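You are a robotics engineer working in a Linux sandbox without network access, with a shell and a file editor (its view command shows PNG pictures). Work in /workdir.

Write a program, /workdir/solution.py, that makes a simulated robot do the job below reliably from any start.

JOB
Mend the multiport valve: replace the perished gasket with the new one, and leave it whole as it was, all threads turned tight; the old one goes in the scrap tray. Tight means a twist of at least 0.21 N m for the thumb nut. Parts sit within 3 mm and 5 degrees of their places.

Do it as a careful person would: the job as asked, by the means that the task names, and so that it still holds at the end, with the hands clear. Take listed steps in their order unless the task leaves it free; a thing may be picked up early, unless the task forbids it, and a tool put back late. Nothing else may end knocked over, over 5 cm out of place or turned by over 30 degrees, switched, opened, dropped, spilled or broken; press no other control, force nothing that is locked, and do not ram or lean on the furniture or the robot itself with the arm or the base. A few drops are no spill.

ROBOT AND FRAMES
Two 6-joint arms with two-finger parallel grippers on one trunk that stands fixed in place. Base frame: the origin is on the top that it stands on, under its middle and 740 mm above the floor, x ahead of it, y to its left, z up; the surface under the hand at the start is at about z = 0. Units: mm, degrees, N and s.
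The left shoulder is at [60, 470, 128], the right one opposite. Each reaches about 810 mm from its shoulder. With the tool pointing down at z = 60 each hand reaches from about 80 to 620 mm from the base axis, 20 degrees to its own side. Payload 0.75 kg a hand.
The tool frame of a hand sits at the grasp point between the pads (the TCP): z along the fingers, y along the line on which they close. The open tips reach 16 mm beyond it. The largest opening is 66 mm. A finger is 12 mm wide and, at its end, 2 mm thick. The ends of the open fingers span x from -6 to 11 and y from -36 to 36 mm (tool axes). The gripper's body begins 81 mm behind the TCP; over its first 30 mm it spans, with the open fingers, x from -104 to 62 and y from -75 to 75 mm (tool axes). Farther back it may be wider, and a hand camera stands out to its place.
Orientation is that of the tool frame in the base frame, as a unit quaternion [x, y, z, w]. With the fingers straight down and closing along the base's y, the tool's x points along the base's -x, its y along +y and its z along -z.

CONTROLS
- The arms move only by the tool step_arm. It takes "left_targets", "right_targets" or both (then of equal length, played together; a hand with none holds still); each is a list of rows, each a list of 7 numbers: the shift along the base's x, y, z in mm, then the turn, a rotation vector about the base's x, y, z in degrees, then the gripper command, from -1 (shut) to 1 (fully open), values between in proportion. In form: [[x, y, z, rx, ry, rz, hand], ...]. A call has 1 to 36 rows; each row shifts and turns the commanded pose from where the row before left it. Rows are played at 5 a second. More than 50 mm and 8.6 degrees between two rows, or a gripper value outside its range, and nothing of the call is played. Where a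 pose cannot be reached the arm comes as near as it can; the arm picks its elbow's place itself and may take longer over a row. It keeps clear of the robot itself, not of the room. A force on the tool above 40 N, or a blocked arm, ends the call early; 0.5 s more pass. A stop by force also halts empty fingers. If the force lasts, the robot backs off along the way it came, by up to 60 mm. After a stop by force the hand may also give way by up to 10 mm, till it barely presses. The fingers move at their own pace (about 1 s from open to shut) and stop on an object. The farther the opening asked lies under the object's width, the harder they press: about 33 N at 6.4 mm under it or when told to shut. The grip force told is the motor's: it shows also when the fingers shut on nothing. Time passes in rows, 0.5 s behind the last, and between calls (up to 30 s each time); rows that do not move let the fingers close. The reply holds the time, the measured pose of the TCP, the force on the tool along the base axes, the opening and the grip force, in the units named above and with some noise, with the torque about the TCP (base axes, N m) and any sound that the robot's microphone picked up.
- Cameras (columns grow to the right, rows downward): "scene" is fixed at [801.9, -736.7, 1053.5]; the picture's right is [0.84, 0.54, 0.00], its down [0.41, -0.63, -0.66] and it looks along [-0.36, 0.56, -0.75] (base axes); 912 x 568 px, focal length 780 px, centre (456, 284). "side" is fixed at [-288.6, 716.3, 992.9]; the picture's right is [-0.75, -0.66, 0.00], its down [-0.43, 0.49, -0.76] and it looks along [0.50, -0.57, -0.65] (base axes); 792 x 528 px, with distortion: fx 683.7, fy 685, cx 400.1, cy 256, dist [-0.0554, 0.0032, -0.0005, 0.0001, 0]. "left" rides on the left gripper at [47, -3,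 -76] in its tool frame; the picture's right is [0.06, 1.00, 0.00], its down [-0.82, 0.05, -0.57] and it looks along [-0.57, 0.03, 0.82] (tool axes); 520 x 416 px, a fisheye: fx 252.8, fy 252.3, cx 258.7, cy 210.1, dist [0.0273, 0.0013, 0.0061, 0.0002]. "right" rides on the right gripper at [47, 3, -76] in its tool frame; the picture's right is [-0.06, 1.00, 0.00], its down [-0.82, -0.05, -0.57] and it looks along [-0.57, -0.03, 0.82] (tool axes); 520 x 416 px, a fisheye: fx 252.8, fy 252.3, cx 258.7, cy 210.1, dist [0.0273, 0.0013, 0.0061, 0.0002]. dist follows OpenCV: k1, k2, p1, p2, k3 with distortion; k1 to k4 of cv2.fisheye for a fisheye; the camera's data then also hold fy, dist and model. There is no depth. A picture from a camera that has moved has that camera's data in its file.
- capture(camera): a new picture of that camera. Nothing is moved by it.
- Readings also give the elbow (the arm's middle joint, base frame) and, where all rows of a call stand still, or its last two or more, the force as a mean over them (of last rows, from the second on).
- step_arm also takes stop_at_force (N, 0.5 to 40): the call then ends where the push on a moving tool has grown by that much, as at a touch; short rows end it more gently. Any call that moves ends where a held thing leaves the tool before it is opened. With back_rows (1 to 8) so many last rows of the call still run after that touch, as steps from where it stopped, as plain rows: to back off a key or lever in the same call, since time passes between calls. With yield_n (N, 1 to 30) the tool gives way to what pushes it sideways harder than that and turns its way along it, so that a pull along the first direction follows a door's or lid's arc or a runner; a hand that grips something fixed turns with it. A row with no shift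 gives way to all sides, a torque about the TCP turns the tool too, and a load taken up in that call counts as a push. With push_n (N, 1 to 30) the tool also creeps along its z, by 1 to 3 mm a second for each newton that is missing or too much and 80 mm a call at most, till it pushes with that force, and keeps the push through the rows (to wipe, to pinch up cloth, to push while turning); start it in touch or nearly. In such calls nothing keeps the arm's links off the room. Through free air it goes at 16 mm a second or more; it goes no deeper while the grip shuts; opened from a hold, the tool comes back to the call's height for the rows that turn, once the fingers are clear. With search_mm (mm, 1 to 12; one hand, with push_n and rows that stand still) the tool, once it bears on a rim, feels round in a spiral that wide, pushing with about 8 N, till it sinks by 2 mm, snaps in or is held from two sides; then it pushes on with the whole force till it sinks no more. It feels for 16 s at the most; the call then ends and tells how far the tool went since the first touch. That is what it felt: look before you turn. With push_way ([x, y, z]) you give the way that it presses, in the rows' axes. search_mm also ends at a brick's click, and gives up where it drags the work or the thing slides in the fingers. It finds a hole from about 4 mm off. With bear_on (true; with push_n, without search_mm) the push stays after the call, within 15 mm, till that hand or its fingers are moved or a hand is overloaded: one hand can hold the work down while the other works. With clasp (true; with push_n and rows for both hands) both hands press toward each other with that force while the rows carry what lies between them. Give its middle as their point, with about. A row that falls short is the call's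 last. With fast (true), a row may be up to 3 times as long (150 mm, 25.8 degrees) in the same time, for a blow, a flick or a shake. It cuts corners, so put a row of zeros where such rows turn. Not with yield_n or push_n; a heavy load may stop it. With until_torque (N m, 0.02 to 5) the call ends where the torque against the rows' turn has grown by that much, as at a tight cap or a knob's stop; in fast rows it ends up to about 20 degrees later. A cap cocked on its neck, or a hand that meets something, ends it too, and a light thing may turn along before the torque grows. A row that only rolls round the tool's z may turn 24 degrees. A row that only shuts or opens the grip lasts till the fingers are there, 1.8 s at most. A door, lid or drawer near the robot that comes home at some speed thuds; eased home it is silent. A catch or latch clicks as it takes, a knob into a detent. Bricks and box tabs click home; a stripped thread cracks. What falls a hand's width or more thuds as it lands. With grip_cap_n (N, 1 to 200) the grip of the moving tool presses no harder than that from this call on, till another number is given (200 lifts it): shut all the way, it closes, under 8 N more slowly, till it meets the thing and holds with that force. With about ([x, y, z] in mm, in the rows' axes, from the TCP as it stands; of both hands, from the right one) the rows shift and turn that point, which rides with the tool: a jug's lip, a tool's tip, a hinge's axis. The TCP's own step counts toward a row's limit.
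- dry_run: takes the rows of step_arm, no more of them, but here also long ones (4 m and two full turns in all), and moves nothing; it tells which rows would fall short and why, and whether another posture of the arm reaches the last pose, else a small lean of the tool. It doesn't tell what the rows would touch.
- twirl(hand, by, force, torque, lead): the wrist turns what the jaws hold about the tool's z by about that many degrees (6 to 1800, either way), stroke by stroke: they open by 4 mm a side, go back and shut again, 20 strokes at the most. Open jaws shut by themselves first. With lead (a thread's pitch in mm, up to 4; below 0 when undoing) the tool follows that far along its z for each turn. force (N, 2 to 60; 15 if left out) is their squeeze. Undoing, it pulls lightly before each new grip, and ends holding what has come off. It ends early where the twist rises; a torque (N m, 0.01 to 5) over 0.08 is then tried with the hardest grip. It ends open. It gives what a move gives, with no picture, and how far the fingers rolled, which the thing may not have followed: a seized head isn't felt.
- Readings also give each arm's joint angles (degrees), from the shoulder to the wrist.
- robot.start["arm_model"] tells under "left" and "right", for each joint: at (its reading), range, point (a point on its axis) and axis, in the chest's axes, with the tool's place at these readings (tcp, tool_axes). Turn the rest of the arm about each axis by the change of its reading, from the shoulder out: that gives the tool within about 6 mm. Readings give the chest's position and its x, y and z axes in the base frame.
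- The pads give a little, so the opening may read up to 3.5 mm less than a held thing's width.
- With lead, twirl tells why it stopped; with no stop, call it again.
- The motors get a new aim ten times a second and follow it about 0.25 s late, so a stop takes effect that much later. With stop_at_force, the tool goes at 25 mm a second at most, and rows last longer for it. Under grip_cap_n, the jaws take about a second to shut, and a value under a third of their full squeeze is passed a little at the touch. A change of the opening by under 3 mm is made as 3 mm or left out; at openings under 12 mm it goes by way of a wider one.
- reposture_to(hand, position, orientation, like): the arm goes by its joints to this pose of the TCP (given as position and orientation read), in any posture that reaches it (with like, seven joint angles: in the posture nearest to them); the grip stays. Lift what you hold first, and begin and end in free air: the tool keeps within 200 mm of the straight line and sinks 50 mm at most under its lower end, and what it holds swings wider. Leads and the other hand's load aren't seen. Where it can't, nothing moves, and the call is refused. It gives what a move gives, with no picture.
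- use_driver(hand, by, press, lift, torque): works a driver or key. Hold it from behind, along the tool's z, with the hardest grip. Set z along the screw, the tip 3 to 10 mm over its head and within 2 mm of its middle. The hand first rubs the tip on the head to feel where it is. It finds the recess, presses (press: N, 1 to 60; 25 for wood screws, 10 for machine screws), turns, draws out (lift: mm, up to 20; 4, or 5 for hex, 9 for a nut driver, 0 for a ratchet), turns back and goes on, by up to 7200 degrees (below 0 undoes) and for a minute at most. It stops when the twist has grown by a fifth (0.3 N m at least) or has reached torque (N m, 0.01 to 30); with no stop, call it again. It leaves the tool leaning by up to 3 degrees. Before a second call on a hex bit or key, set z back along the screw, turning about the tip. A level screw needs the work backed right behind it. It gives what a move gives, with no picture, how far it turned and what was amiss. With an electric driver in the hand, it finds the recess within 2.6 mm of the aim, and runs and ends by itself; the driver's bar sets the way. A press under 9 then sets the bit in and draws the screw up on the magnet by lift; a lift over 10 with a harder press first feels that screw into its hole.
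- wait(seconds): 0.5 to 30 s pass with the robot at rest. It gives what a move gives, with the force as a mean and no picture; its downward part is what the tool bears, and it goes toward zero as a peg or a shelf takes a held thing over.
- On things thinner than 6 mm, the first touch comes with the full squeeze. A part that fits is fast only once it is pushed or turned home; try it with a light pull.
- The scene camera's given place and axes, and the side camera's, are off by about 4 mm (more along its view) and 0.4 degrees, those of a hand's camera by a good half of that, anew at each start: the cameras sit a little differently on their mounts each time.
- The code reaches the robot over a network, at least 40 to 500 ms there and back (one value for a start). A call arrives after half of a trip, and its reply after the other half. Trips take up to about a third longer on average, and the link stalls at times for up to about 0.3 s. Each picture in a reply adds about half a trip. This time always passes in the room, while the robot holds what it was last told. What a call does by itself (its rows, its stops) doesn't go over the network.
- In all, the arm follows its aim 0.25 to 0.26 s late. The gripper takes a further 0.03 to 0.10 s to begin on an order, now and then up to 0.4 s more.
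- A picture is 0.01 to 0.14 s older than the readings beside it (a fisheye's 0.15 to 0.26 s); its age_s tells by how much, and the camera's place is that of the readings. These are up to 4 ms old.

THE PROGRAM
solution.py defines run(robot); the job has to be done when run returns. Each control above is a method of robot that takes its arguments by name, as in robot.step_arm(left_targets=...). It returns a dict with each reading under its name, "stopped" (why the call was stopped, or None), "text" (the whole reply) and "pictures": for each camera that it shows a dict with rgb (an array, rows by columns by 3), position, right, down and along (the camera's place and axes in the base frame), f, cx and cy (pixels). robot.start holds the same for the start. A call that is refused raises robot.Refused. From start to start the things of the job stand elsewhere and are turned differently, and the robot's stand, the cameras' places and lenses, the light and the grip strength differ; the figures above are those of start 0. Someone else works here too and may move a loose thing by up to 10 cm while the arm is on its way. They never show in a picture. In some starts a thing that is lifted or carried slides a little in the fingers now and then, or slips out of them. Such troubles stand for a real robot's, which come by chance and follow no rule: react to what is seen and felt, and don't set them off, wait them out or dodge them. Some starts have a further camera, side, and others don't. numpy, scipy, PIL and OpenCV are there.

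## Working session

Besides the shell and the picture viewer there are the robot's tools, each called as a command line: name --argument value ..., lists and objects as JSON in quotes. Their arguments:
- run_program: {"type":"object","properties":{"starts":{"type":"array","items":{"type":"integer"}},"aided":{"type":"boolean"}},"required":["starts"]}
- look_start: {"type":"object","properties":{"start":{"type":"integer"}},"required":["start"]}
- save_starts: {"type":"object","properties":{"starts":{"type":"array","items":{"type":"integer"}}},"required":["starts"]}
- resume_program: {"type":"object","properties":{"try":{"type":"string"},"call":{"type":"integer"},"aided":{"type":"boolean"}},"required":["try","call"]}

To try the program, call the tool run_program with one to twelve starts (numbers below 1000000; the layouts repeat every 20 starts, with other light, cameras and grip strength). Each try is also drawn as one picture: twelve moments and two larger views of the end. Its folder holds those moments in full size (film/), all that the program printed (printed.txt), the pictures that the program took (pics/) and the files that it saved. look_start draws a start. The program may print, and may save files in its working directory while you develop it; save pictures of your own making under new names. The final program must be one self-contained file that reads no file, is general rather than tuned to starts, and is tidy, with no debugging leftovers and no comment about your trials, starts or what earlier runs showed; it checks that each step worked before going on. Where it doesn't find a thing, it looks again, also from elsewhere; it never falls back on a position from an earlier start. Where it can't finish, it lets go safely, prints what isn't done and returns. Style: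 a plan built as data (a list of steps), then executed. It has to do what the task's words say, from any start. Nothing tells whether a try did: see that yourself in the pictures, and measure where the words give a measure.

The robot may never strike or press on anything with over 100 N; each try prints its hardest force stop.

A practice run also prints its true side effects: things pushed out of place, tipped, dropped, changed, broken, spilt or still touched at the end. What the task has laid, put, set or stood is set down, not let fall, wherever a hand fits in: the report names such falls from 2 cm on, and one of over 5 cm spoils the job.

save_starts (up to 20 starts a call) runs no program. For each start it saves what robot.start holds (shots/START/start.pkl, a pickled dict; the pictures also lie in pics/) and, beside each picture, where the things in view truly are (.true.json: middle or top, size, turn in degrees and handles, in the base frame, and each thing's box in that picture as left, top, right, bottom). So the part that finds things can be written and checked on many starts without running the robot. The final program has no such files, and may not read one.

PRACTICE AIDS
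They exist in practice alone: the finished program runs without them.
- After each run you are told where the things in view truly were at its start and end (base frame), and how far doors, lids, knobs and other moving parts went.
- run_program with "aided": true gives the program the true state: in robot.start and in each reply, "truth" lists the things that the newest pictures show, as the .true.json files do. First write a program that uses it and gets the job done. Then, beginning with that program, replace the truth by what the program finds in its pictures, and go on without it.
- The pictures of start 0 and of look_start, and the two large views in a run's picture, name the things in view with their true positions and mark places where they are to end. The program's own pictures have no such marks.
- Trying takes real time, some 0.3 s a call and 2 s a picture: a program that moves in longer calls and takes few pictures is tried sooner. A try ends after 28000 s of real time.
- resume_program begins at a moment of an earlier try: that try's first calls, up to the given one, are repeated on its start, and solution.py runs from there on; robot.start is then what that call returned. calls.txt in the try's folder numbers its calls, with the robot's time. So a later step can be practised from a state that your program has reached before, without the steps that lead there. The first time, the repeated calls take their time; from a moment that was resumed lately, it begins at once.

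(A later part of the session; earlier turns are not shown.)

```bash
cd /workdir; for d in $(ls -td runs/*/ | head -1); do echo $d; cat ${d}say.txt | sed 's/array//g' | cut -c1-250 ; done
```

```text
runs/016_start3/
#3 look left moved [ 0.6  0.5 -0.5  0.1 -0.1  0.1] spread [0.14, 0.15, 0.12, 0.08, 0.08, 0.05] support [(785, 0.87)]
#5 look left moved [ 0.1 -0.2 -0.3 -0.2  0.1  0. ] spread [0.14, 0.13, 0.1, 0.08, 0.09, 0.06] support [(752, 0.89)]
new gasket seen (([348.2, 163.2,  11. ]), 43.3, 0.2) 429 0.76 truth ([348.0, 163.0, 16.0], 43.0, 0)
#14 t=691.5 grip T [365.4 180.7  29.3] tilt [-0.1  0.1 42.8] q6 83.10 F [0.0, -0.6, -1.1] [0.1, 0.01, 0.01] gap 4.20 33.30
#16 new gasket in hand [-0.1  1.5  0.8  0.9 -0.3 -0.2] spread [0.04, 0.04, 0.08, 0.14, 0.21, 0.06] 422 0.65 cam [ 0. -0. -0.  0.  0. -0.] [] 
      at (([349.9, 163. ,  37.6]), 43.5, 0.7) truth ([350.0, 163.0, 42.0], 43.0, 0)
#18 new gasket in hand [-0.2 -0.1  0.8 -0.7 -0.4 -0.2] spread [0.14, 0.12, 0.12, 0.17, 0.27, 0.08] 405 0.65 cam [ 0.2 -0.2  0.1  0.1 -0.1  0.1] [(490, 0.82)] 
      at (([236.8,   1.1, 108.1]), -0.3, 0.4) truth ([237.0, 1.0, 112.0], 0.0, 1)
#20 new gasket in hand [ 0.3  0.1 -1.4 -0.1  0.6 -0. ] spread [0.08, 0.09, 0.1, 0.17, 0.23, 0.08] 418 0.63 cam [-0.1 -0.1  0.   0.1  0.   0. ] [(452, 0.78)] 
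      at (([240.8,   1. ,  82.8]), -0.1, 0.5) truth ([241.0, 1.0, 88.0], 0.0, 0)
settle False [  0.5   0.1 -14.9   0.    0.2   0.1]
#25 t=707.8 in T [265.9   0.3  92.1] tilt [-0.2  0.2  0.3] q6 63.80 F [0.1, -0.2, 2.9] [0.24, 0.06, -0.02] gap 4.20 32.90
   off [-1.4 -0.4 -5.1  0.1 -0.1 -0.2] ([241.0, 0.0, 80.0], 0.0, 0)
#26 t=709.6 seated T [265.8   0.3  85.6] tilt [-0.   0.3  0.1] q6 63.60 F [2.4, -2.2, 7.5] [0.2, 0.18, 0.0] gap 4.20 33.20
   off [-1.3 -0.5  1.4 -0.1 -0.2 -0. ]
#27 new gasket in hand [-0.3 -0.   1.4 -0.3  0.4  0. ] spread [0.07, 0.09, 0.11, 0.21, 0.34, 0.09] 361 0.64 cam [ 0.1  0.1  0.1  0.  -0.   0.1] [(415, 0.68)] 
      at (([240.8,   0.5,  69. ]), 0.0, 0.6) truth ([241.0, 1.0, 73.0], 0.0, 0)
new gasket left at [ 0.7  0.6 -0.3 -0.6  1.2 -0.1] [0.1, 0.11, 0.19, 0.38, 0.41, 0.16] 268 0.70 ([241.0, 1.0, 73.0], 0.0, 0)
valve rotor seen (([430.2, 319.7,   0.3]), 0.2, 0.2) 141 0.62 truth ([430.0, 320.0, 33.0], 0.0, 0)
#39 t=727.5 grip T [430.4 319.5  59.7] tilt [-0.1 -0.1  0.1] q6 19.10 F [-1.3, 0.0, 0.5] [-0.07, -0.22, 0.02] gap 17.00 32.80
#41 valve rotor in hand [-0.2 -0.1  0.6 -0.1 -0.2  0.2] spread [0.08, 0.07, 0.24, 0.13, 0.25, 0.22] 180 0.81 cam [ 0.  0. -0. -0. -0.  0.] [] 
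      at (([431.4, 319.2,  26.9]), 0.5, 0.3) truth ([431.0, 319.0, 59.0], 0.0, 0)
#43 valve rotor in hand [-1.3  0.1 -2.8  0.2  1.7  3.2] spread [0.18, 0.26, 0.31, 0.19, 0.28, 0.23] 178 0.81 cam [ 0.4  0.7 -0.3  0.1 -0.  -0. ] [(282, 0.87), (0, 0.0)] 
      at (([236.9,  -1.1, 116.5]), 2.8, 1.4) truth ([237.0, -1.0, 149.0], 3.0, 2)
#45 valve rotor in hand [-0.1 -0.  -0.2  0.   0.3  0. ] spread [0.12, 0.14, 0.26, 0.16, 0.26, 0.23] 160 0.80 cam [-0.1  0.3 -0.2  0.2 -0.1 -0.1] [(381, 0.83), (0, 0.0)] 
      at (([240.3,   1.5,  83.8]), 0.1, 0.5) truth ([240.0, 1.0, 117.0], 0.0, 0)
settle False [  0.3   1.  -11.1   0.1   0.1   0. ]
#50 t=744.6 in T [239.7   0.2 138.7] tilt [-0.4 -1.6 -3.6] q6 63.50 F [2.7, -6.2, 11.3] [0.53, 0.08, 0.01] gap 17.00 33.20
   off [ 0.3 -0.2  0.1  0.2 -0.   0. ] ([239.0, 0.0, 110.0], 0.0, 0)
#51 t=746.0 seated T [239.9   0.1 138.7] tilt [-0.4 -1.8 -3.5] q6 63.60 F [-2.4, 5.2, 3.1] [-0.01, 0.21, -0.04] gap 17.00 32.90
   off [ 0.  -0.1  0.1  0.2  0.1  0. ]
#52 valve rotor in hand [-0.1  0.3  0.   0.3  0.1  0.1] spread [0.11, 0.13, 0.26, 0.16, 0.28, 0.24] 147 0.77 cam [ 0.2  0.2 -0.1  0.1  0.   0. ] [(386, 0.81), (0, 0.0)] 
      at (([239.9,   0.2,  77. ]), 0.1, 0.1) truth ([240.0, 0.0, 110.0], 0.0, 0)
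valve rotor left at [-0.2  0.3 -0.3 -0.1 -0.2  0. ] [0.17, 0.19, 0.4, 0.22, 0.3, 0.37] 99 0.55 ([239.0, 0.0, 110.0], 0.0, 0)
valve cover seen (([271.2, 327.8,   1. ]), 0.1, 0.1) 336 0.91 truth ([289.0, 328.0, 25.0], 0.0, 0)
#65 t=765.1 grip T [270.7 328.5  52.8] tilt [-0.2 -0.2 -0.1] q6 30.40 F [-3.1, 1.1, -0.3] [-0.1, -0.24, -0.01] gap 39.40 32.80
#67 valve cover in hand [ 0.8  0.8  0.1  0.  -0.1  0.2] spread [0.04, 0.05, 0.08, 0.09, 0.09, 0.05] 375 0.86 cam [ 0.  0. -0.  0.  0. -0.] [] 
      at (([272.5, 328.8,  26.8]), 0.5, 0.2) truth ([290.0, 329.0, 51.0], 0.0, 0)
#69 valve cover in hand [ 0.  0. -0. -0. -0.  0.] spread [0.58, 0.7, 0.68, 0.27, 0.24, 0.16] 346 0.80 cam [ 0.1  0.1  0.2 -0.   0.  -0. ] [(66, 0.96), (0, 0.0)] 
      at (([239.2,   1.1, 157.9]), 0.3, 0.3) truth ([257.0, 1.0, 182.0], 0.0, 0)
#71 valve cover in hand [ 0. -0. -0.  0. -0.  0.] spread [0.29, 0.54, 0.43, 0.26, 0.19, 0.12] 363 0.85 cam [-0.  -0.1  0.1  0.1 -0.   0. ] [(113, 0.84), (0, 0.0)] 
      at (([239.5,  -0.2, 113.8]), -0.1, 0.7) truth ([258.0, -1.0, 138.0], 0.0, 1)
settle True [  0.3   0.1 -42.    0.1  -0.1   0.2]
#75 t=781.3 in T [239.   -0.4 158.2] tilt [-0.2 -0.3 -0.1] q6 66.50 F [0.6, -1.2, 2.5] [0.22, 0.17, -0.01] gap 39.40 32.80
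   off [ -0.2   0.3 -31.5  -0.    0.3  -0.3] ([258.0, 0.0, 131.0], 0.0, 0)
#77 valve cover in hand [-0.   0.   0.  -0.1 -0.  -0. ] spread [0.28, 0.51, 0.28, 0.27, 0.19, 0.11] 344 0.86 cam [-0.1  0.3  0.2  0.1  0.   0. ] [(137, 0.84), (0, 0.0)] 
      at (([239.9,   0.5,  95.1]), -0.3, 0.3) truth ([258.0, 0.0, 120.0], 0.0, 0)
settle True [  0.   -0.3 -20.1  -0.3  -0.1   0.3]
#78 t=785.4 in T [238.1   0.5 134. ] tilt [-0.   0.3 -0.2] q6 66.20 F [3.5, -7.2, 1.8] [0.27, 0.05, -0.02] gap 39.40 32.70
   off [ 0.8 -0.7 -7.3 -0.1 -0.3 -0.1] ([257.0, 1.0, 107.0], 0.0, 0)
#79 t=787.6 seated T [239.3  -0.7 127.2] tilt [-0.2 -0.1 -0.6] q6 65.90 F [0.2, 0.9, 6.1] [-0.12, 0.15, -0.01] gap 39.40 33.00
   off [-0.4  0.5 -0.5  0.   0.1  0.2]
#80 valve cover in hand [-0.1 -0.  -0.   0.  -0.1  0. ] spread [0.13, 0.22, 0.17, 0.19, 0.14, 0.1] 292 0.84 cam [-0.6  0.1  0.4  0.   0.3  0. ] [(219, 0.8), (0, 0.0)] 
      at (([240.6,  -0.5,  75.3]), -0.2, 0.1) truth ([258.0, -1.0, 100.0], 0.0, 0)
valve cover left at [ 0.6 -0.6  0.2 -0.1  0.1 -0.4] [0.17, 0.22, 0.26, 0.24, 0.19, 0.12] 255 0.87 ([258.0, -1.0, 100.0], 0.0, 0)
```

```bash
cd /workdir; ls; ls dev runs; wc -l dev/*.py
```

```text
dev
pics
runs
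shots
solution.py
start0
dev:
D1.pkl
D2.pkl
arm.py
base0.py
build.py
calib.py
data.py
draw.py
fingerfit.pkl
fingers.pkl
fit.py
geom.py
hand.py
harness.py
kin.pkl
model0.py
model1.py
model2.py
mont.py
parts.py
sets.pkl
solid.py
t1.py
t10.py
t11.py
t12.py
t13.py
t14.py
t15.py
t16.py
t17.py
t2.py
t20.py
t3.py
t4.py
t5.py
t6.py
t7.py
t8.py
t9.py
x1.py
x2.py
x3.py
x4.py
x5.py
x6.py
x7.py
x8.py
x9.py
xcommon.py

runs:
002_start0
003_start12
003_start4
004_start12
004_start4
005_start12
006_start12
007_start12
008_start1
008_start12
008_start2
009_start3
010_start18
010_start3
010_start7
011_start3
012_start3
013_start3
014_start3
015_start3
016_start3
  210 dev/arm.py
   33 dev/base0.py
    7 dev/build.py
   38 dev/calib.py
   10 dev/data.py
   13 dev/draw.py
  166 dev/fit.py
  122 dev/geom.py
   65 dev/hand.py
   42 dev/harness.py
   25 dev/model0.py
   21 dev/model1.py
   33 dev/model2.py
   14 dev/mont.py
   44 dev/parts.py
  122 dev/solid.py
   20 dev/t1.py
   28 dev/t10.py
   29 dev/t11.py
   16 dev/t12.py
   18 dev/t13.py
   16 dev/t14.py
   29 dev/t15.py
    5 dev/t16.py
   21 dev/t17.py
   15 dev/t2.py
   32 dev/t20.py
   11 dev/t3.py
   31 dev/t4.py
   53 dev/t5.py
   14 dev/t6.py
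   44 dev/t7.py
   20 dev/t8.py
   27 dev/t9.py
   19 dev/x1.py
   20 dev/x2.py
   24 dev/x3.py
   38 dev/x4.py
   25 dev/x5.py
   34 dev/x6.py
   31 dev/x7.py
   25 dev/x8.py
   52 dev/x9.py
   31 dev/xcommon.py
 1693 total
```

```bash
cd /workdir/dev; cat geom.py solid.py
```

```text
import cv2
import numpy as np
from scipy.spatial.transform import Rotation


# ---------------------------------------------------------------- poses

def pose(p=(0, 0, 0), R=None):
    """A 4 x 4 pose from a place and a rotation matrix."""
    T = np.eye(4)
    T[:3, 3] = p
    if R is not None:
        T[:3, :3] = R
    return T


def turn(axis, degrees):
    return Rotation.from_rotvec(np.radians(degrees) * np.eye(3)["xyz".index(axis)]).as_matrix()


def flat(x, y, z=0.0, yaw=0.0):
    """An upright pose."""
    return pose((x, y, z), turn("z", yaw))


def inv(T):
    return pose(-T[:3, :3].T @ T[:3, 3], T[:3, :3].T)


def apply(T, points):
    return np.asarray(points, float) @ T[:3, :3].T + T[:3, 3]


def nudge(d):
    """The pose of a six-vector: a shift in mm and a rotation vector in degrees."""
    return pose(d[:3], cv2.Rodrigues(np.radians(np.asarray(d[3:6], float)))[0])


def twist(T):
    """The six-vector of a pose."""
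    return np.r_[T[:3, 3], Rotation.from_matrix(T[:3, :3]).as_rotvec(degrees=True)]


def yaw_of(T):
    return float(np.degrees(np.arctan2(T[1, 0], T[0, 0])))


def tilt_of(T):
    return float(np.degrees(np.arccos(np.clip(T[2, 2], -1, 1))))


def wrap(angle, period=360.0):
    return (angle + period / 2) % period - period / 2


def polar(radius, degrees, z=0.0):
    return np.array([radius * np.cos(np.radians(degrees)), radius * np.sin(np.radians(degrees)), z])


def norm(v):
    return float(np.linalg.norm(v))


# ---------------------------------------------------------------- pictures

class View:
    """A picture and its camera; T is the camera's pose in the base frame."""

    def __init__(self, picture):
        self.rgb = picture["rgb"].astype(np.float32)
        self.height, self.width = self.rgb.shape[:2]
        axes = np.array([picture["right"], picture["down"], picture["along"]], float).T
        self.T = pose(picture["position"], Rotation.from_matrix(axes).as_matrix())
        self.focal = np.array([picture["f"], picture.get("fy", picture["f"])], float)
        self.centre = np.array([picture["cx"], picture["cy"]], float) - 0.5
        self.fisheye = picture.get("model") == "fisheye"
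        self.dist = np.array(picture.get("dist", np.zeros(5)), float)
        self.clear = np.ones((self.height, self.width), np.uint8)

    def _bend(self, r):
        """The lens's factor at an angle (fisheye) or a tangent (other lenses)."""
        k, r2 = self.dist, r * r
        if self.fisheye:
            return 1 + r2 * (k[0] + r2 * (k[1] + r2 * (k[2] + r2 * k[3])))
        return 1 + r2 * (k[0] + r2 * (k[1] + r2 * k[4]))

    def pixels(self, q):
        """Pixels of points given in the camera's frame."""
        side = np.hypot(q[:, 0], q[:, 1]) + 1e-9
        r = np.arctan2(side, q[:, 2]) if self.fisheye else np.minimum(side / np.maximum(q[:, 2], 1e-6), 1.5)
        return self.centre + self.focal * q[:, :2] * (r * self._bend(r) / side)[:, None]

    def rays(self, uv):
        """Unit rays through pixels, in the camera's frame."""
        xy = (np.asarray(uv, float) - self.centre) / self.focal
        seen = np.hypot(xy[:, 0], xy[:, 1]) + 1e-9
        r = seen
        for _ in range(6):
            r = seen / self._bend(r)
        angle = r if self.fisheye else np.arctan(r)
        return np.c_[xy * (np.sin(angle) / seen)[:, None], np.cos(angle)]

    def project(self, points):
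        return self.pixels(apply(inv(self.T), np.atleast_2d(points)))

    def at_height(self, uv, z):
        """Where the rays through these pixels meet the level z."""
        d = self.rays(np.atleast_2d(uv)) @ self.T[:3, :3].T
        return self.T[:3, 3] + d * ((z - self.T[2, 3]) / np.minimum(d[:, 2], -1e-3))[:, None]

    def colours(self, uv, image=None):
        uv = np.asarray(uv, np.float32)
        grid = uv.reshape(len(uv), -1, 2)
        image = self.rgb if image is None else image
        out = cv2.remap(image, grid, None, cv2.INTER_LINEAR, borderMode=cv2.BORDER_REPLICATE)
        return out.reshape(uv.shape[:-1] + image.shape[2:])

    def shows(self, uv):
        """Which pixels lie in the picture and are not hidden by the hand."""
        u, v = np.round(uv[..., 0]).astype(int), np.round(uv[..., 1]).astype(int)
        inside = (u >= 2) & (u < self.width - 2) & (v >= 2) & (v < self.height - 2)
        return inside & (self.clear[np.clip(v, 0, self.height - 1), np.clip(u, 0, self.width - 1)] > 0)
from geom import *


# ---------------------------------------------------------------- solid models

PAINT = {"table": (140, 143, 145), "plate": (180, 180, 180), "beige": (178, 162, 128),
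         "black": (54, 56, 58), "blue": (52, 98, 185), "red": (192, 46, 42), "brass": (185, 135, 35),
         "steel": (190, 190, 190), "card": (165, 118, 76), "white": (225, 222, 210),
         "worn": (120, 98, 62), "pit": (70, 60, 45)}
PAINTS = list(PAINT)
COLOURS = np.array(list(PAINT.values()), float)


def tube(paint, radius, z0, z1, at=(0, 0), bore=0.0, frame=np.eye(4), edges=True):
    """A cylinder, solid or bored, along the z of its frame."""
    return (True, frame @ pose((at[0], at[1], (z0 + z1) / 2)), (radius, bore, (z1 - z0) / 2), paint, edges)


def prism(paint, corners, z0, z1, frame=np.eye(4), edges=True):
    """An upright prism on a convex polygon, whose corners go round to the left."""
    corners = np.array(corners, float)
    middle = corners.mean(0)
    return (False, frame @ pose((*middle, (z0 + z1) / 2)), (corners - middle, (z1 - z0) / 2), paint, edges)


def block(paint, xs, ys, zs, frame=np.eye(4), edges=True):
    return prism(paint, [(xs[0], ys[0]), (xs[1], ys[0]), (xs[1], ys[1]), (xs[0], ys[1])], *zs, frame, edges)


def cast(solids, eye, rays):
    """Distance, paint and normal of what each ray meets first; the table lies at z = 0."""
    count = len(rays)
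    far = np.where(rays[:, 2] < -1e-3, -eye[2] / np.minimum(rays[:, 2], -1e-3), 1e5)
    paint = np.zeros(count, int)
    normal = np.tile([0.0, 0.0, 1.0], (count, 1))
    for round_, T, size, colour, _ in solids:
        to = T[:3, 3] - eye
        reach2 = size[-1] ** 2 + (size[0] ** 2 if round_ else (size[0] ** 2).sum(1).max())
        along = rays @ to
        near = np.flatnonzero(to @ to - along ** 2 <= reach2)
        if not len(near):
            continue
        o, d = -to @ T[:3, :3], rays[near] @ T[:3, :3]
        d = np.where(np.abs(d) < 1e-9, 1e-9, d)
        t, n = _hit_tube(o, d, *size) if round_ else _hit_prism(o, d, *size)
        first = (t > 0) & (t < far[near])
        near = near[first]
        far[near], paint[near], normal[near] = t[first], PAINTS.index(colour), n[first] @ T[:3, :3].T
    return far, paint, normal


def _hit_prism(o, d, corners, half):
    sides = (np.roll(corners, -1, 0) - corners)[:, ::-1] * [1, -1]
    sides /= np.linalg.norm(sides, axis=1)[:, None]
    faces = np.vstack([np.c_[sides, np.zeros(len(sides))], [0, 0, 1], [0, 0, -1]])
    rate = d @ faces.T + 1e-12
    t = (np.r_[(sides * corners).sum(1), half, half] - faces @ o) / rate
    enter, leave = np.where(rate < 0, t, -np.inf), np.where(rate > 0, t, np.inf)
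    return np.where(enter.max(1) <= leave.min(1), enter.max(1), np.inf), faces[enter.argmax(1)]


def _hit_tube(o, d, radius, bore, half):
    t = (-np.sign(d[:, 2]) * half - o[2]) / d[:, 2]
    r = np.hypot(*(o[:2] + t[:, None] * d[:, :2]).T)
    t = np.where((r <= radius) & (r >= bore), t, np.inf)
    n = -np.sign(d) * [0, 0, 1]
    a, b = (d[:, :2] ** 2).sum(1), d[:, :2] @ o[:2]
    for wall, side in ((radius, -1), (bore, 1)):
        if wall > 0:
            disc = b * b - a * (o[:2] @ o[:2] - wall ** 2)
            tw = (-b + side * np.sqrt(np.maximum(disc, 0))) / a
            p = o + tw[:, None] * d
            hit = (disc > 0) & (np.abs(p[:, 2]) <= half) & (tw > 0) & (tw < t)
            t = np.where(hit, tw, t)
            n[hit] = -side * p[hit] * [1, 1, 0] / wall
    return t, n


def outline(solids, eye, step):
    """Points and tangents, about step mm apart, on the solids' edges as seen from eye."""
    points, tangents = [], []
    for round_, T, size, _, edges in solids:
        if not edges:
            continue
        p, t = [], []

        def line(a, b):
            n = max(1, int(norm(b - a) / step + 0.37))
            p.append(a + (b - a) * ((np.arange(n) + 0.5) / n)[:, None])
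            t.append(np.tile((b - a) / norm(b - a), (n, 1)))

        if round_:
            radius, bore, half = size
            o = (eye - T[:3, 3]) @ T[:3, :3]
            for r in (radius, bore) if bore else (radius,):
                a = np.linspace(0, 2 * np.pi, max(8, int(2 * np.pi * r / step + 0.37)), endpoint=False)
                for z in (half, -half):
                    p.append(np.c_[r * np.cos(a), r * np.sin(a), np.full(len(a), z)])
                    t.append(np.c_[-np.sin(a), np.cos(a), np.zeros(len(a))])
            spread = np.degrees(np.arccos(min(1.0, radius / (norm(o[:2]) + 1e-9))))
            for side in (-spread, spread):
                a = np.degrees(np.arctan2(o[1], o[0])) + side
                line(polar(radius, a, -half), polar(radius, a, half))
        else:
            corners, half = size
            for a, b in zip(corners, np.roll(corners, -1, 0)):
                line(np.r_[a, half], np.r_[b, half])
                if half > 0.2:
                    line(np.r_[a, -half], np.r_[b, -half])
                    line(np.r_[a, -half], np.r_[a, half])
        points.append(apply(T, np.vstack(p)))
        tangents.append(np.vstack(t) @ T[:3, :3].T)
    return np.vstack(points), np.vstack(tangents)


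def shade(paint, normal):
    """The colour to expect of a surface: upright faces are darker than those that face up."""
    return COLOURS[paint] * (0.68 + 0.32 * normal[:, 2:3])


def placed(solids, T):
    return [(round_, T @ local, *rest) for round_, local, *rest in solids]
```

```bash
cd /workdir/dev; cat fit.py hand.py parts.py
```

```text
from solid import *


# ---------------------------------------------------------------- fitting models to pictures

OPPONENT = np.array([[1, 1, 1], [1, 0, -1], [1, -2, 1]]) * np.array([[1 / 3], [0.9], [0.5]])


def tone(rgb):
    """Log brightness and two log colour ratios; their steps don't depend on light or colour cast."""
    return np.log(np.maximum(rgb, 0) + 14.0) @ OPPONENT.T


class Thing:
    """A model at a pose. doubt: how far off the pose may be along and about its own axes."""

    def __init__(self, solids, T, doubt=None, edges=True):
        self.solids, self.T, self.edges = solids, T.copy(), edges
        self.doubt = None if doubt is None else np.array(doubt, float)
        self.support, self.seen, self.spread = 0.0, 0, None


class Edges:
    """The model edges that a view should show, with the colours expected on their two sides."""

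    def __init__(self, view, things, spacing=4.0):
        eye, to_camera = view.T[:3, 3], inv(view.T)
        world = [s for thing in things for s in placed(thing.solids, thing.T)]
        points, tangents, owner = [], [], []; self.steps = []  # DEV
        for k, thing in enumerate(things):
            if thing.edges:
                distance = max(norm(thing.T[:3, 3] + thing.T[:3, :3] @ thing.solids[-1][1][:3, 3] - eye), 60.0)
                p, t = outline(placed(thing.solids, thing.T), eye, spacing * distance / view.focal[0])
                self.steps.append(spacing * distance / view.focal[0])  # DEV
                points.append(p), tangents.append(t), owner.append(np.full(len(p), k))
        points, tangents, owner = np.vstack(points), np.vstack(tangents), np.concatenate(owner)
        q = apply(to_camera, points)
        uv = view.pixels(q)
        way = view.pixels(apply(to_camera, points + 0.05 * tangents)) - uv
        length = np.linalg.norm(way, axis=1)
        distance = np.linalg.norm(q, axis=1)
        normal = way[:, ::-1] * [1, -1] / (length[:, None] + 1e-12)
        keep = (q[:, 2] > 5) & (length * distance / view.focal[0] > 0.012)
        keep &= view.shows(uv + 3 * normal) & view.shows(uv - 3 * normal)
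        keep[keep] = cast(world, eye, (points[keep] - eye) / distance[keep, None])[0] > distance[keep] - 0.25
        index = np.flatnonzero(keep)
        sides = np.vstack([uv[index] + s * normal[index] for s in (-2.0, -0.4, 0.4, 2.0)])
        _, paint, facing = cast(world, eye, view.rays(sides) @ view.T[:3, :3].T)
        far_a, a, b, far_b = np.split(tone(shade(paint, facing)), 4)
        size = np.linalg.norm(b - a, axis=1)
        clean = np.linalg.norm(far_a - a, axis=1) + np.linalg.norm(far_b - b, axis=1) < 0.45 * size
        good = (size > 0.12) & clean
        index = index[good]
        self.source = index
        self.points, self.uv, self.normal, self.owner = points[index], uv[index], normal[index], owner[index]
        self.sides = (far_a[good], far_b[good])
        self.step = (far_b - far_a)[good]
        paint = np.split(paint, 4)
        self.paints = np.c_[paint[1], paint[2]][good]

    def response(self, before, after):
        """From 0 to 1: how like the expected step the one from before to after is."""
        size = np.linalg.norm(self.step, axis=1)[:, None]
        d = after - before
        along = np.einsum("nkc,nc->nk", d, self.step) / size
        across = np.sqrt(np.maximum((d * d).sum(2) - along ** 2, 0))
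        return np.clip((along - 0.7 * across) / (0.5 * size + 0.04), 0, 1)

    def match(self, view, reach):
        """For each edge point, how far along its normal the picture's edge lies, and a weight."""
        offsets = np.arange(-reach - 3, reach + 3.01, 0.5)
        line = self.uv[:, None] + offsets[None, :, None] * self.normal[:, None]
        across = self.normal[:, None, ::-1] * [1, -1]
        rgb = sum(view.colours(line + k * across) for k in (-1.0, 0.0, 1.0)) / 3
        tones = tone(rgb)
        before, after = (tones[:, 1:-11] + tones[:, 2:-10]) / 2, (tones[:, 10:-2] + tones[:, 11:-1]) / 2
        like = self.response(before, after) * view.shows(line[:, 6:-6])
        change = rgb[:, 10:-2] - rgb[:, 2:-10]
        change /= np.linalg.norm(change, axis=2, keepdims=True) + 1e-6
        slopes = [((rgb[:, 7 + k:len(offsets) - 5 + k] - rgb[:, 5 + k:len(offsets) - 7 + k]) * change).sum(2)
                  for k in (-1, 0, 1)]
        peak = (slopes[1] >= slopes[0]) & (slopes[1] > slopes[2]) & (slopes[1] > 1.5)
        middle = offsets[6:-6]
        score = like * peak * (1 - 0.5 * (middle / (reach + 0.5)) ** 2) * slopes[1].clip(0) ** 0.25
        rows, best = np.arange(len(score)), score.argmax(1)
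        lo, mid, hi = (s[rows, best] for s in slopes)
        fine = 0.25 * (hi - lo) / np.maximum(2 * mid - lo - hi, 1e-6)
        weight = np.where(score[rows, best] > 0, like[rows, best] * np.clip(mid / 12, 0, 1), 0)
        return middle[best] + np.clip(fine, -0.5, 0.5), weight

    def best_shift(self, view, reach, which=None):
        """The shift in pixels, reach at most, that lays the edges best on the picture, and its score."""
        chosen = np.arange(len(self.uv)) if which is None else np.flatnonzero(self.owner == which)
        chosen = chosen[::max(1, len(chosen) // 250)]
        if not len(chosen):
            return np.zeros(2), 0.0
        tones = tone(cv2.GaussianBlur(view.rgb, (0, 0), 0.8)).astype(np.float32)
        steps = np.arange(-reach, reach + 0.1, 2.0)
        shifts = np.stack(np.meshgrid(steps, steps), -1).reshape(-1, 2)
        at, normal = self.uv[chosen, None] + shifts, self.normal[chosen, None]
        whole, self.step = self.step, self.step[chosen]
        like = self.response(view.colours(at - 2.2 * normal, tones), view.colours(at + 2.2 * normal, tones))
        self.step = whole
        score = (like * view.shows(at)).mean(0)
        return shifts[score.argmax()], float(score.max())


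def aim_camera(view, things, reach, which=None):
    """Turn a view's camera so that the model falls on what the picture shows."""
    edges = Edges(view, things, 6.0)
    shift, score = edges.best_shift(view, reach, which)
    if score > 0:
        middle = edges.uv.mean(0)
        expected, found = view.rays([middle, middle + shift])
        view.T = view.T @ nudge(np.r_[0, 0, 0, np.degrees(np.cross(found, expected))])
    return score


def fit(view, things, doubt=None, reaches=(6, 4, 2.5, 2), pivot=np.eye(4), spacing=4.0):
    """Move the camera (by doubt, about pivot in its frame) and the doubtful things onto the picture's edges."""
    loose = [k for k, thing in enumerate(things) if thing.doubt is not None]
    doubts = np.concatenate([np.full(6, 1e-6) if doubt is None else np.array(doubt, float)]
                            + [things[k].doubt for k in loose]).clip(1e-6)
    home = [view.T @ pivot] + [things[k].T.copy() for k in loose]
    x, back = np.zeros(len(doubts)), inv(pivot)
    info = np.diag(doubts ** -2.0)
    for reach in reaches:
        edges = Edges(view, things, spacing)
        if len(edges.uv) < 8:
            return None
        offset, weight = edges.match(view, reach)
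        goal = (edges.uv * edges.normal).sum(1) + offset
        mine = [edges.owner == k for k in loose]
        local = [apply(inv(things[k].T), edges.points[m]) for k, m in zip(loose, mine)]

        def misfit(x):
            points = edges.points.copy()
            for j, m in enumerate(mine):
                points[m] = apply(home[j + 1] @ nudge(x[6 * j + 6:6 * j + 12]), local[j])
            uv = view.pixels(apply(inv(home[0] @ nudge(x[:6]) @ back), points))
            return (uv * edges.normal).sum(1) - goal

        r = misfit(x)
        J = np.zeros((len(r), len(x)))
        for i in np.flatnonzero(doubts > 1e-5):
            J[:, i] = (misfit(x + 0.01 * np.eye(len(x))[i]) - r) / 0.01
        dx = np.zeros(len(x))
        for scale in np.geomspace(reach, max(0.25 * reach, 0.6), 6):
            w = weight / (1 + ((r + J @ dx) / scale) ** 2) ** 2 / max(scale, 1.0) ** 2
            info = J.T @ (J * w[:, None]) + np.diag(doubts ** -2.0)
            dx = -np.linalg.solve(info, J.T @ (w * r) + x / doubts ** 2)
        x = x + dx
        view.T = home[0] @ nudge(x[:6]) @ back
        for j, k in enumerate(loose):
            things[k].T = home[j + 1] @ nudge(x[6 * j + 6:6 * j + 12])
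    edges.miss, edges.weight = r + J @ dx, weight
    agree = (np.abs(edges.miss) < 1.0) & (weight > 0.15)
    covariance = np.linalg.inv(info)
    spread = np.sqrt(np.diag(covariance))
    view.spread, view.covariance = spread[:6], covariance[:6, :6]
    for k, thing in enumerate(things):
        thing.seen = int((agree & (edges.owner == k)).sum())
        thing.support = thing.seen / max(1, int((edges.owner == k).sum()))
        if k in loose:
            thing.spread = spread[6 * loose.index(k) + 6:][:6]
    return edges
from fit import *


# ---------------------------------------------------------------- the hand in its own camera

FINGER_EDGES = np.array([[[9.8, -0.18, 16.45], [0.12, 0.08, 15.79]],
                         [[-2.74, -0.42, 11.48], [-22.38, -5.89, -42.95]],
                         [[9.54, -4.4, 11.18], [17.03, -20.26, -25.8]]])
FINGER_SHAPE = np.array([[18.6, -23.6, -33.0], [9.2, -2.4, 16.6], [10.2, 0.1, 16.6], [-1.0, 0.2, 16.0],
                         [-26.0, -6.7, -53.0], [-22.0, -6.0, -80.0]])


def mount_of(side):
    """The hand camera's nominal pose in the tool frame."""
    s = 1 if side == "right" else -1
    axes = np.array([[-0.0602 * s, -0.8168, -0.5738], [0.9982, -0.0493 * s, -0.0346 * s], [0.0, -0.5748, 0.8183]])
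    return pose((47.0, 2.85 * s, -75.6), Rotation.from_matrix(axes).as_matrix())


def hide_fingers(view, mount, gap):
    """Mark the fingers, the hand and the dark rim of the lens as hiding the picture."""
    view.clear[:] = 0
    cv2.circle(view.clear, tuple(int(c) for c in view.centre), int(1.1 * view.focal[0]), 1, -1)
    view.clear[385:] = 0
    t = np.linspace(0, 1, 8)[:, None, None]
    shape = (FINGER_SHAPE[:-1] * (1 - t) + FINGER_SHAPE[1:] * t).transpose(1, 0, 2).reshape(-1, 3)
    for side, rim in ((1, -50), (-1, view.width + 50)):
        uv = view.pixels(apply(inv(mount), (shape - [0, gap / 2, 0]) * [1, side, 1]))
        corners = [[uv[-1, 0], 500], [rim, 500], [rim, uv[0, 1] - 6]]
        polygon = np.round(np.vstack([uv, corners])).astype(np.int32)
        cv2.fillPoly(view.clear, [polygon], 0)
        cv2.polylines(view.clear, [polygon], True, 0, 3)


def fit_mount(shots, mount):
    """The hand camera's true pose in the tool frame, from the fingers' edges in (view, gap) pairs."""
    t = np.linspace(0.1, 0.9, 16)[:, None, None]
    line = (FINGER_EDGES[:, 0] * (1 - t) + FINGER_EDGES[:, 1] * t).reshape(-1, 3)
    way = np.tile(FINGER_EDGES[:, 1] - FINGER_EDGES[:, 0], (16, 1))
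    outward = np.tile([1, 1, -1], 16)
    doubt, x = np.array([2.5, 2.5, 2.5, 0.1, 0.1, 0.15]), np.zeros(6)
    for reach in (20, 14, 8, 4, 2):
        rows = []
        for view, gap in shots:
            for side in (1, -1):
                points = (line - [0, gap / 2, 0]) * [1, side, 1]
                uv = view.pixels(apply(inv(mount @ nudge(x)), points))
                normal = (view.pixels(apply(inv(mount @ nudge(x)), points + 0.002 * way * [1, side, 1])) - uv)
                normal = normal[:, ::-1] * [1, -1] * (side * outward / np.linalg.norm(normal, axis=1))[:, None]
                offsets = np.arange(-reach - 3, reach + 3.01, 0.5)
                grey = view.colours(uv[:, None] + offsets[None, :, None] * normal[:, None]).mean(2)
                slope, inner, outer = grey[:, 2:] - grey[:, :-2], grey[:, :-12], grey[:, 12:]
                k, best = np.arange(len(uv)), (slope[:, 5:-5] / (inner + 15) ** 1.5).argmax(1)
                lo, mid, hi = (slope[k, best + j] for j in (4, 5, 6))
                miss = -offsets[6:-6][best] - np.clip(0.25 * (hi - lo) / np.maximum(2 * mid - lo - hi, 1e-6), -0.5, 0.5)
                J = [((view.pixels(apply(inv(mount @ nudge(x + 0.01 * e)), points)) - uv) * normal).sum(1) / 0.01
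                     for e in np.eye(6)]
                rows.append(np.c_[np.array(J).T, miss][(outer[k, best] > 1.6 * inner[k, best]) & (mid > 4)])
        rows, dx = np.vstack(rows), np.zeros(6)
        J, miss = rows[:, :6], rows[:, 6]
        for scale in np.geomspace(reach, max(0.15 * reach, 0.4), 8):
            w = 1 / (1 + ((miss + J @ dx) / scale) ** 2) ** 2 / max(scale, 0.7) ** 2
            dx = -np.linalg.solve(J.T @ (J * w[:, None]) + np.diag(doubt ** -2), J.T @ (w * miss) + x / doubt ** 2)
        x = x + dx
    return mount @ nudge(x), float((np.abs(miss + J @ dx) < 0.7).sum() / (96 * len(shots)))
from hand import *


# ---------------------------------------------------------------- the things of the job
# Each model has its origin on its axis, at its underside; the arrows and the lever point along -x.

STUDS = [polar(84, angle) for angle in (0, 115, -115)]
SPOKES = [flat(0, 0, 0, 72 * k) for k in range(5)]
EARS = [flat(0, 0, 0, angle) for angle in (0, 115, -115)]
PORTS = [flat(0, 0, 34, angle) @ pose(R=turn("y", 90)) for angle in (0, 90, -90)]


def arrow(tip, base, half_width, z):
    return prism("red", [(-tip, 0), (-base, -half_width), (-base, half_width)], z, z + 0.1)


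def wheel(paint):
    return ([tube(paint, 52.0, 0, 8, bore=46.4)] + [block(paint, (12, 47), (-2.6, 2.6), (0, 8), f) for f in SPOKES]
            + [tube(paint, 12.9, 0, 8, bore=7.0)])


BODY = ([block("plate", (-84.7, 84.7), (-84.7, 84.7), (0, 4.2)), tube("beige", 59, 4.2, 67.5, bore=45.2)]
        + [tube("beige", 21.5, 50, 98.7, bore=17, frame=f) for f in PORTS]
        + [tube("black", 25.2, 85.7, 97.8, bore=21, frame=f) for f in PORTS]
        + [tube("beige", 11.0, 65.7, 75, (84, 0), frame=f) for f in EARS]
        + [block("beige", (55, 84), (-10.9, 10.9), (65.7, 75), f) for f in EARS]
        + [tube("steel", 2.3, 75, 93, (84, 0), frame=f) for f in EARS]
        + [tube("beige", 63.8, 67.5, 75, bore=52.8)])
CHAMBERS = ([tube("pit", 45.1, 20, 68, bore=44.9, edges=False), tube("pit", 45, 20, 30, edges=False),
             tube("beige", 52.8, 68, 69, bore=45), arrow(62.5, 54.6, 4.8, 75)]
            + [block("beige", (10, 46), (-3.5, 3.5), (68.7, 69), f) for f in SPOKES]
            + [block("pit", (10, 45), (-3.5, 3.5), (30, 68.7), f, edges=False) for f in SPOKES]
            + [tube("pit", 13.1, 30, 68.7, edges=False), tube("beige", 13.1, 68.7, 69), tube("steel", 5.5, 69, 81.4)])
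COVER = ([tube("black", 10.9, 0, 5.6, (84, 0), 4.0, f) for f in EARS]
         + [block("black", (55, 78.5), (-8.8, 8.8), (0, 5.6), f) for f in EARS]
         + [tube("black", 62.9, 0, 5.6, bore=54), tube("black", 57.4, 5.6, 32, bore=9.6),
            tube("black", 19.5, 32, 49.6, bore=9.6)])
ROTOR = [tube("white", 50.2, 0, 7.8), arrow(45, 21.5, 10.9, 7.8), arrow(5.6, -3.9, 4.2, 66), tube("white", 8.9, 7.8, 66)]
NUT = [tube("brass", 9.0, 0, 3.3), tube("brass", 5.9, 3.3, 31.3), tube("blue", 14.3, 31.3, 46)]
LEVER = [block("red", (-65.1, 0), (-7.7, 7.7), (7, 17.5)), tube("red", 14.95, 0.8, 18.7)]
CARD = ([block("card", (-58.4, 58.4), (y - 3.2, y + 3.2), (3, 12)) for y in (29.6, -29.6)]
        + [block("card", (-62.3, 62.3), (-62.3, 62.3), (0, 3))])
TRAY = ([block("red", (78, 80.5), (-72, 72), (0, 32), flat(0, 0, 0, 90 * k)) for k in range(4)]
        + [block("red", (-78, 78), (-78, 78), (0, 4), edges=False)])
```

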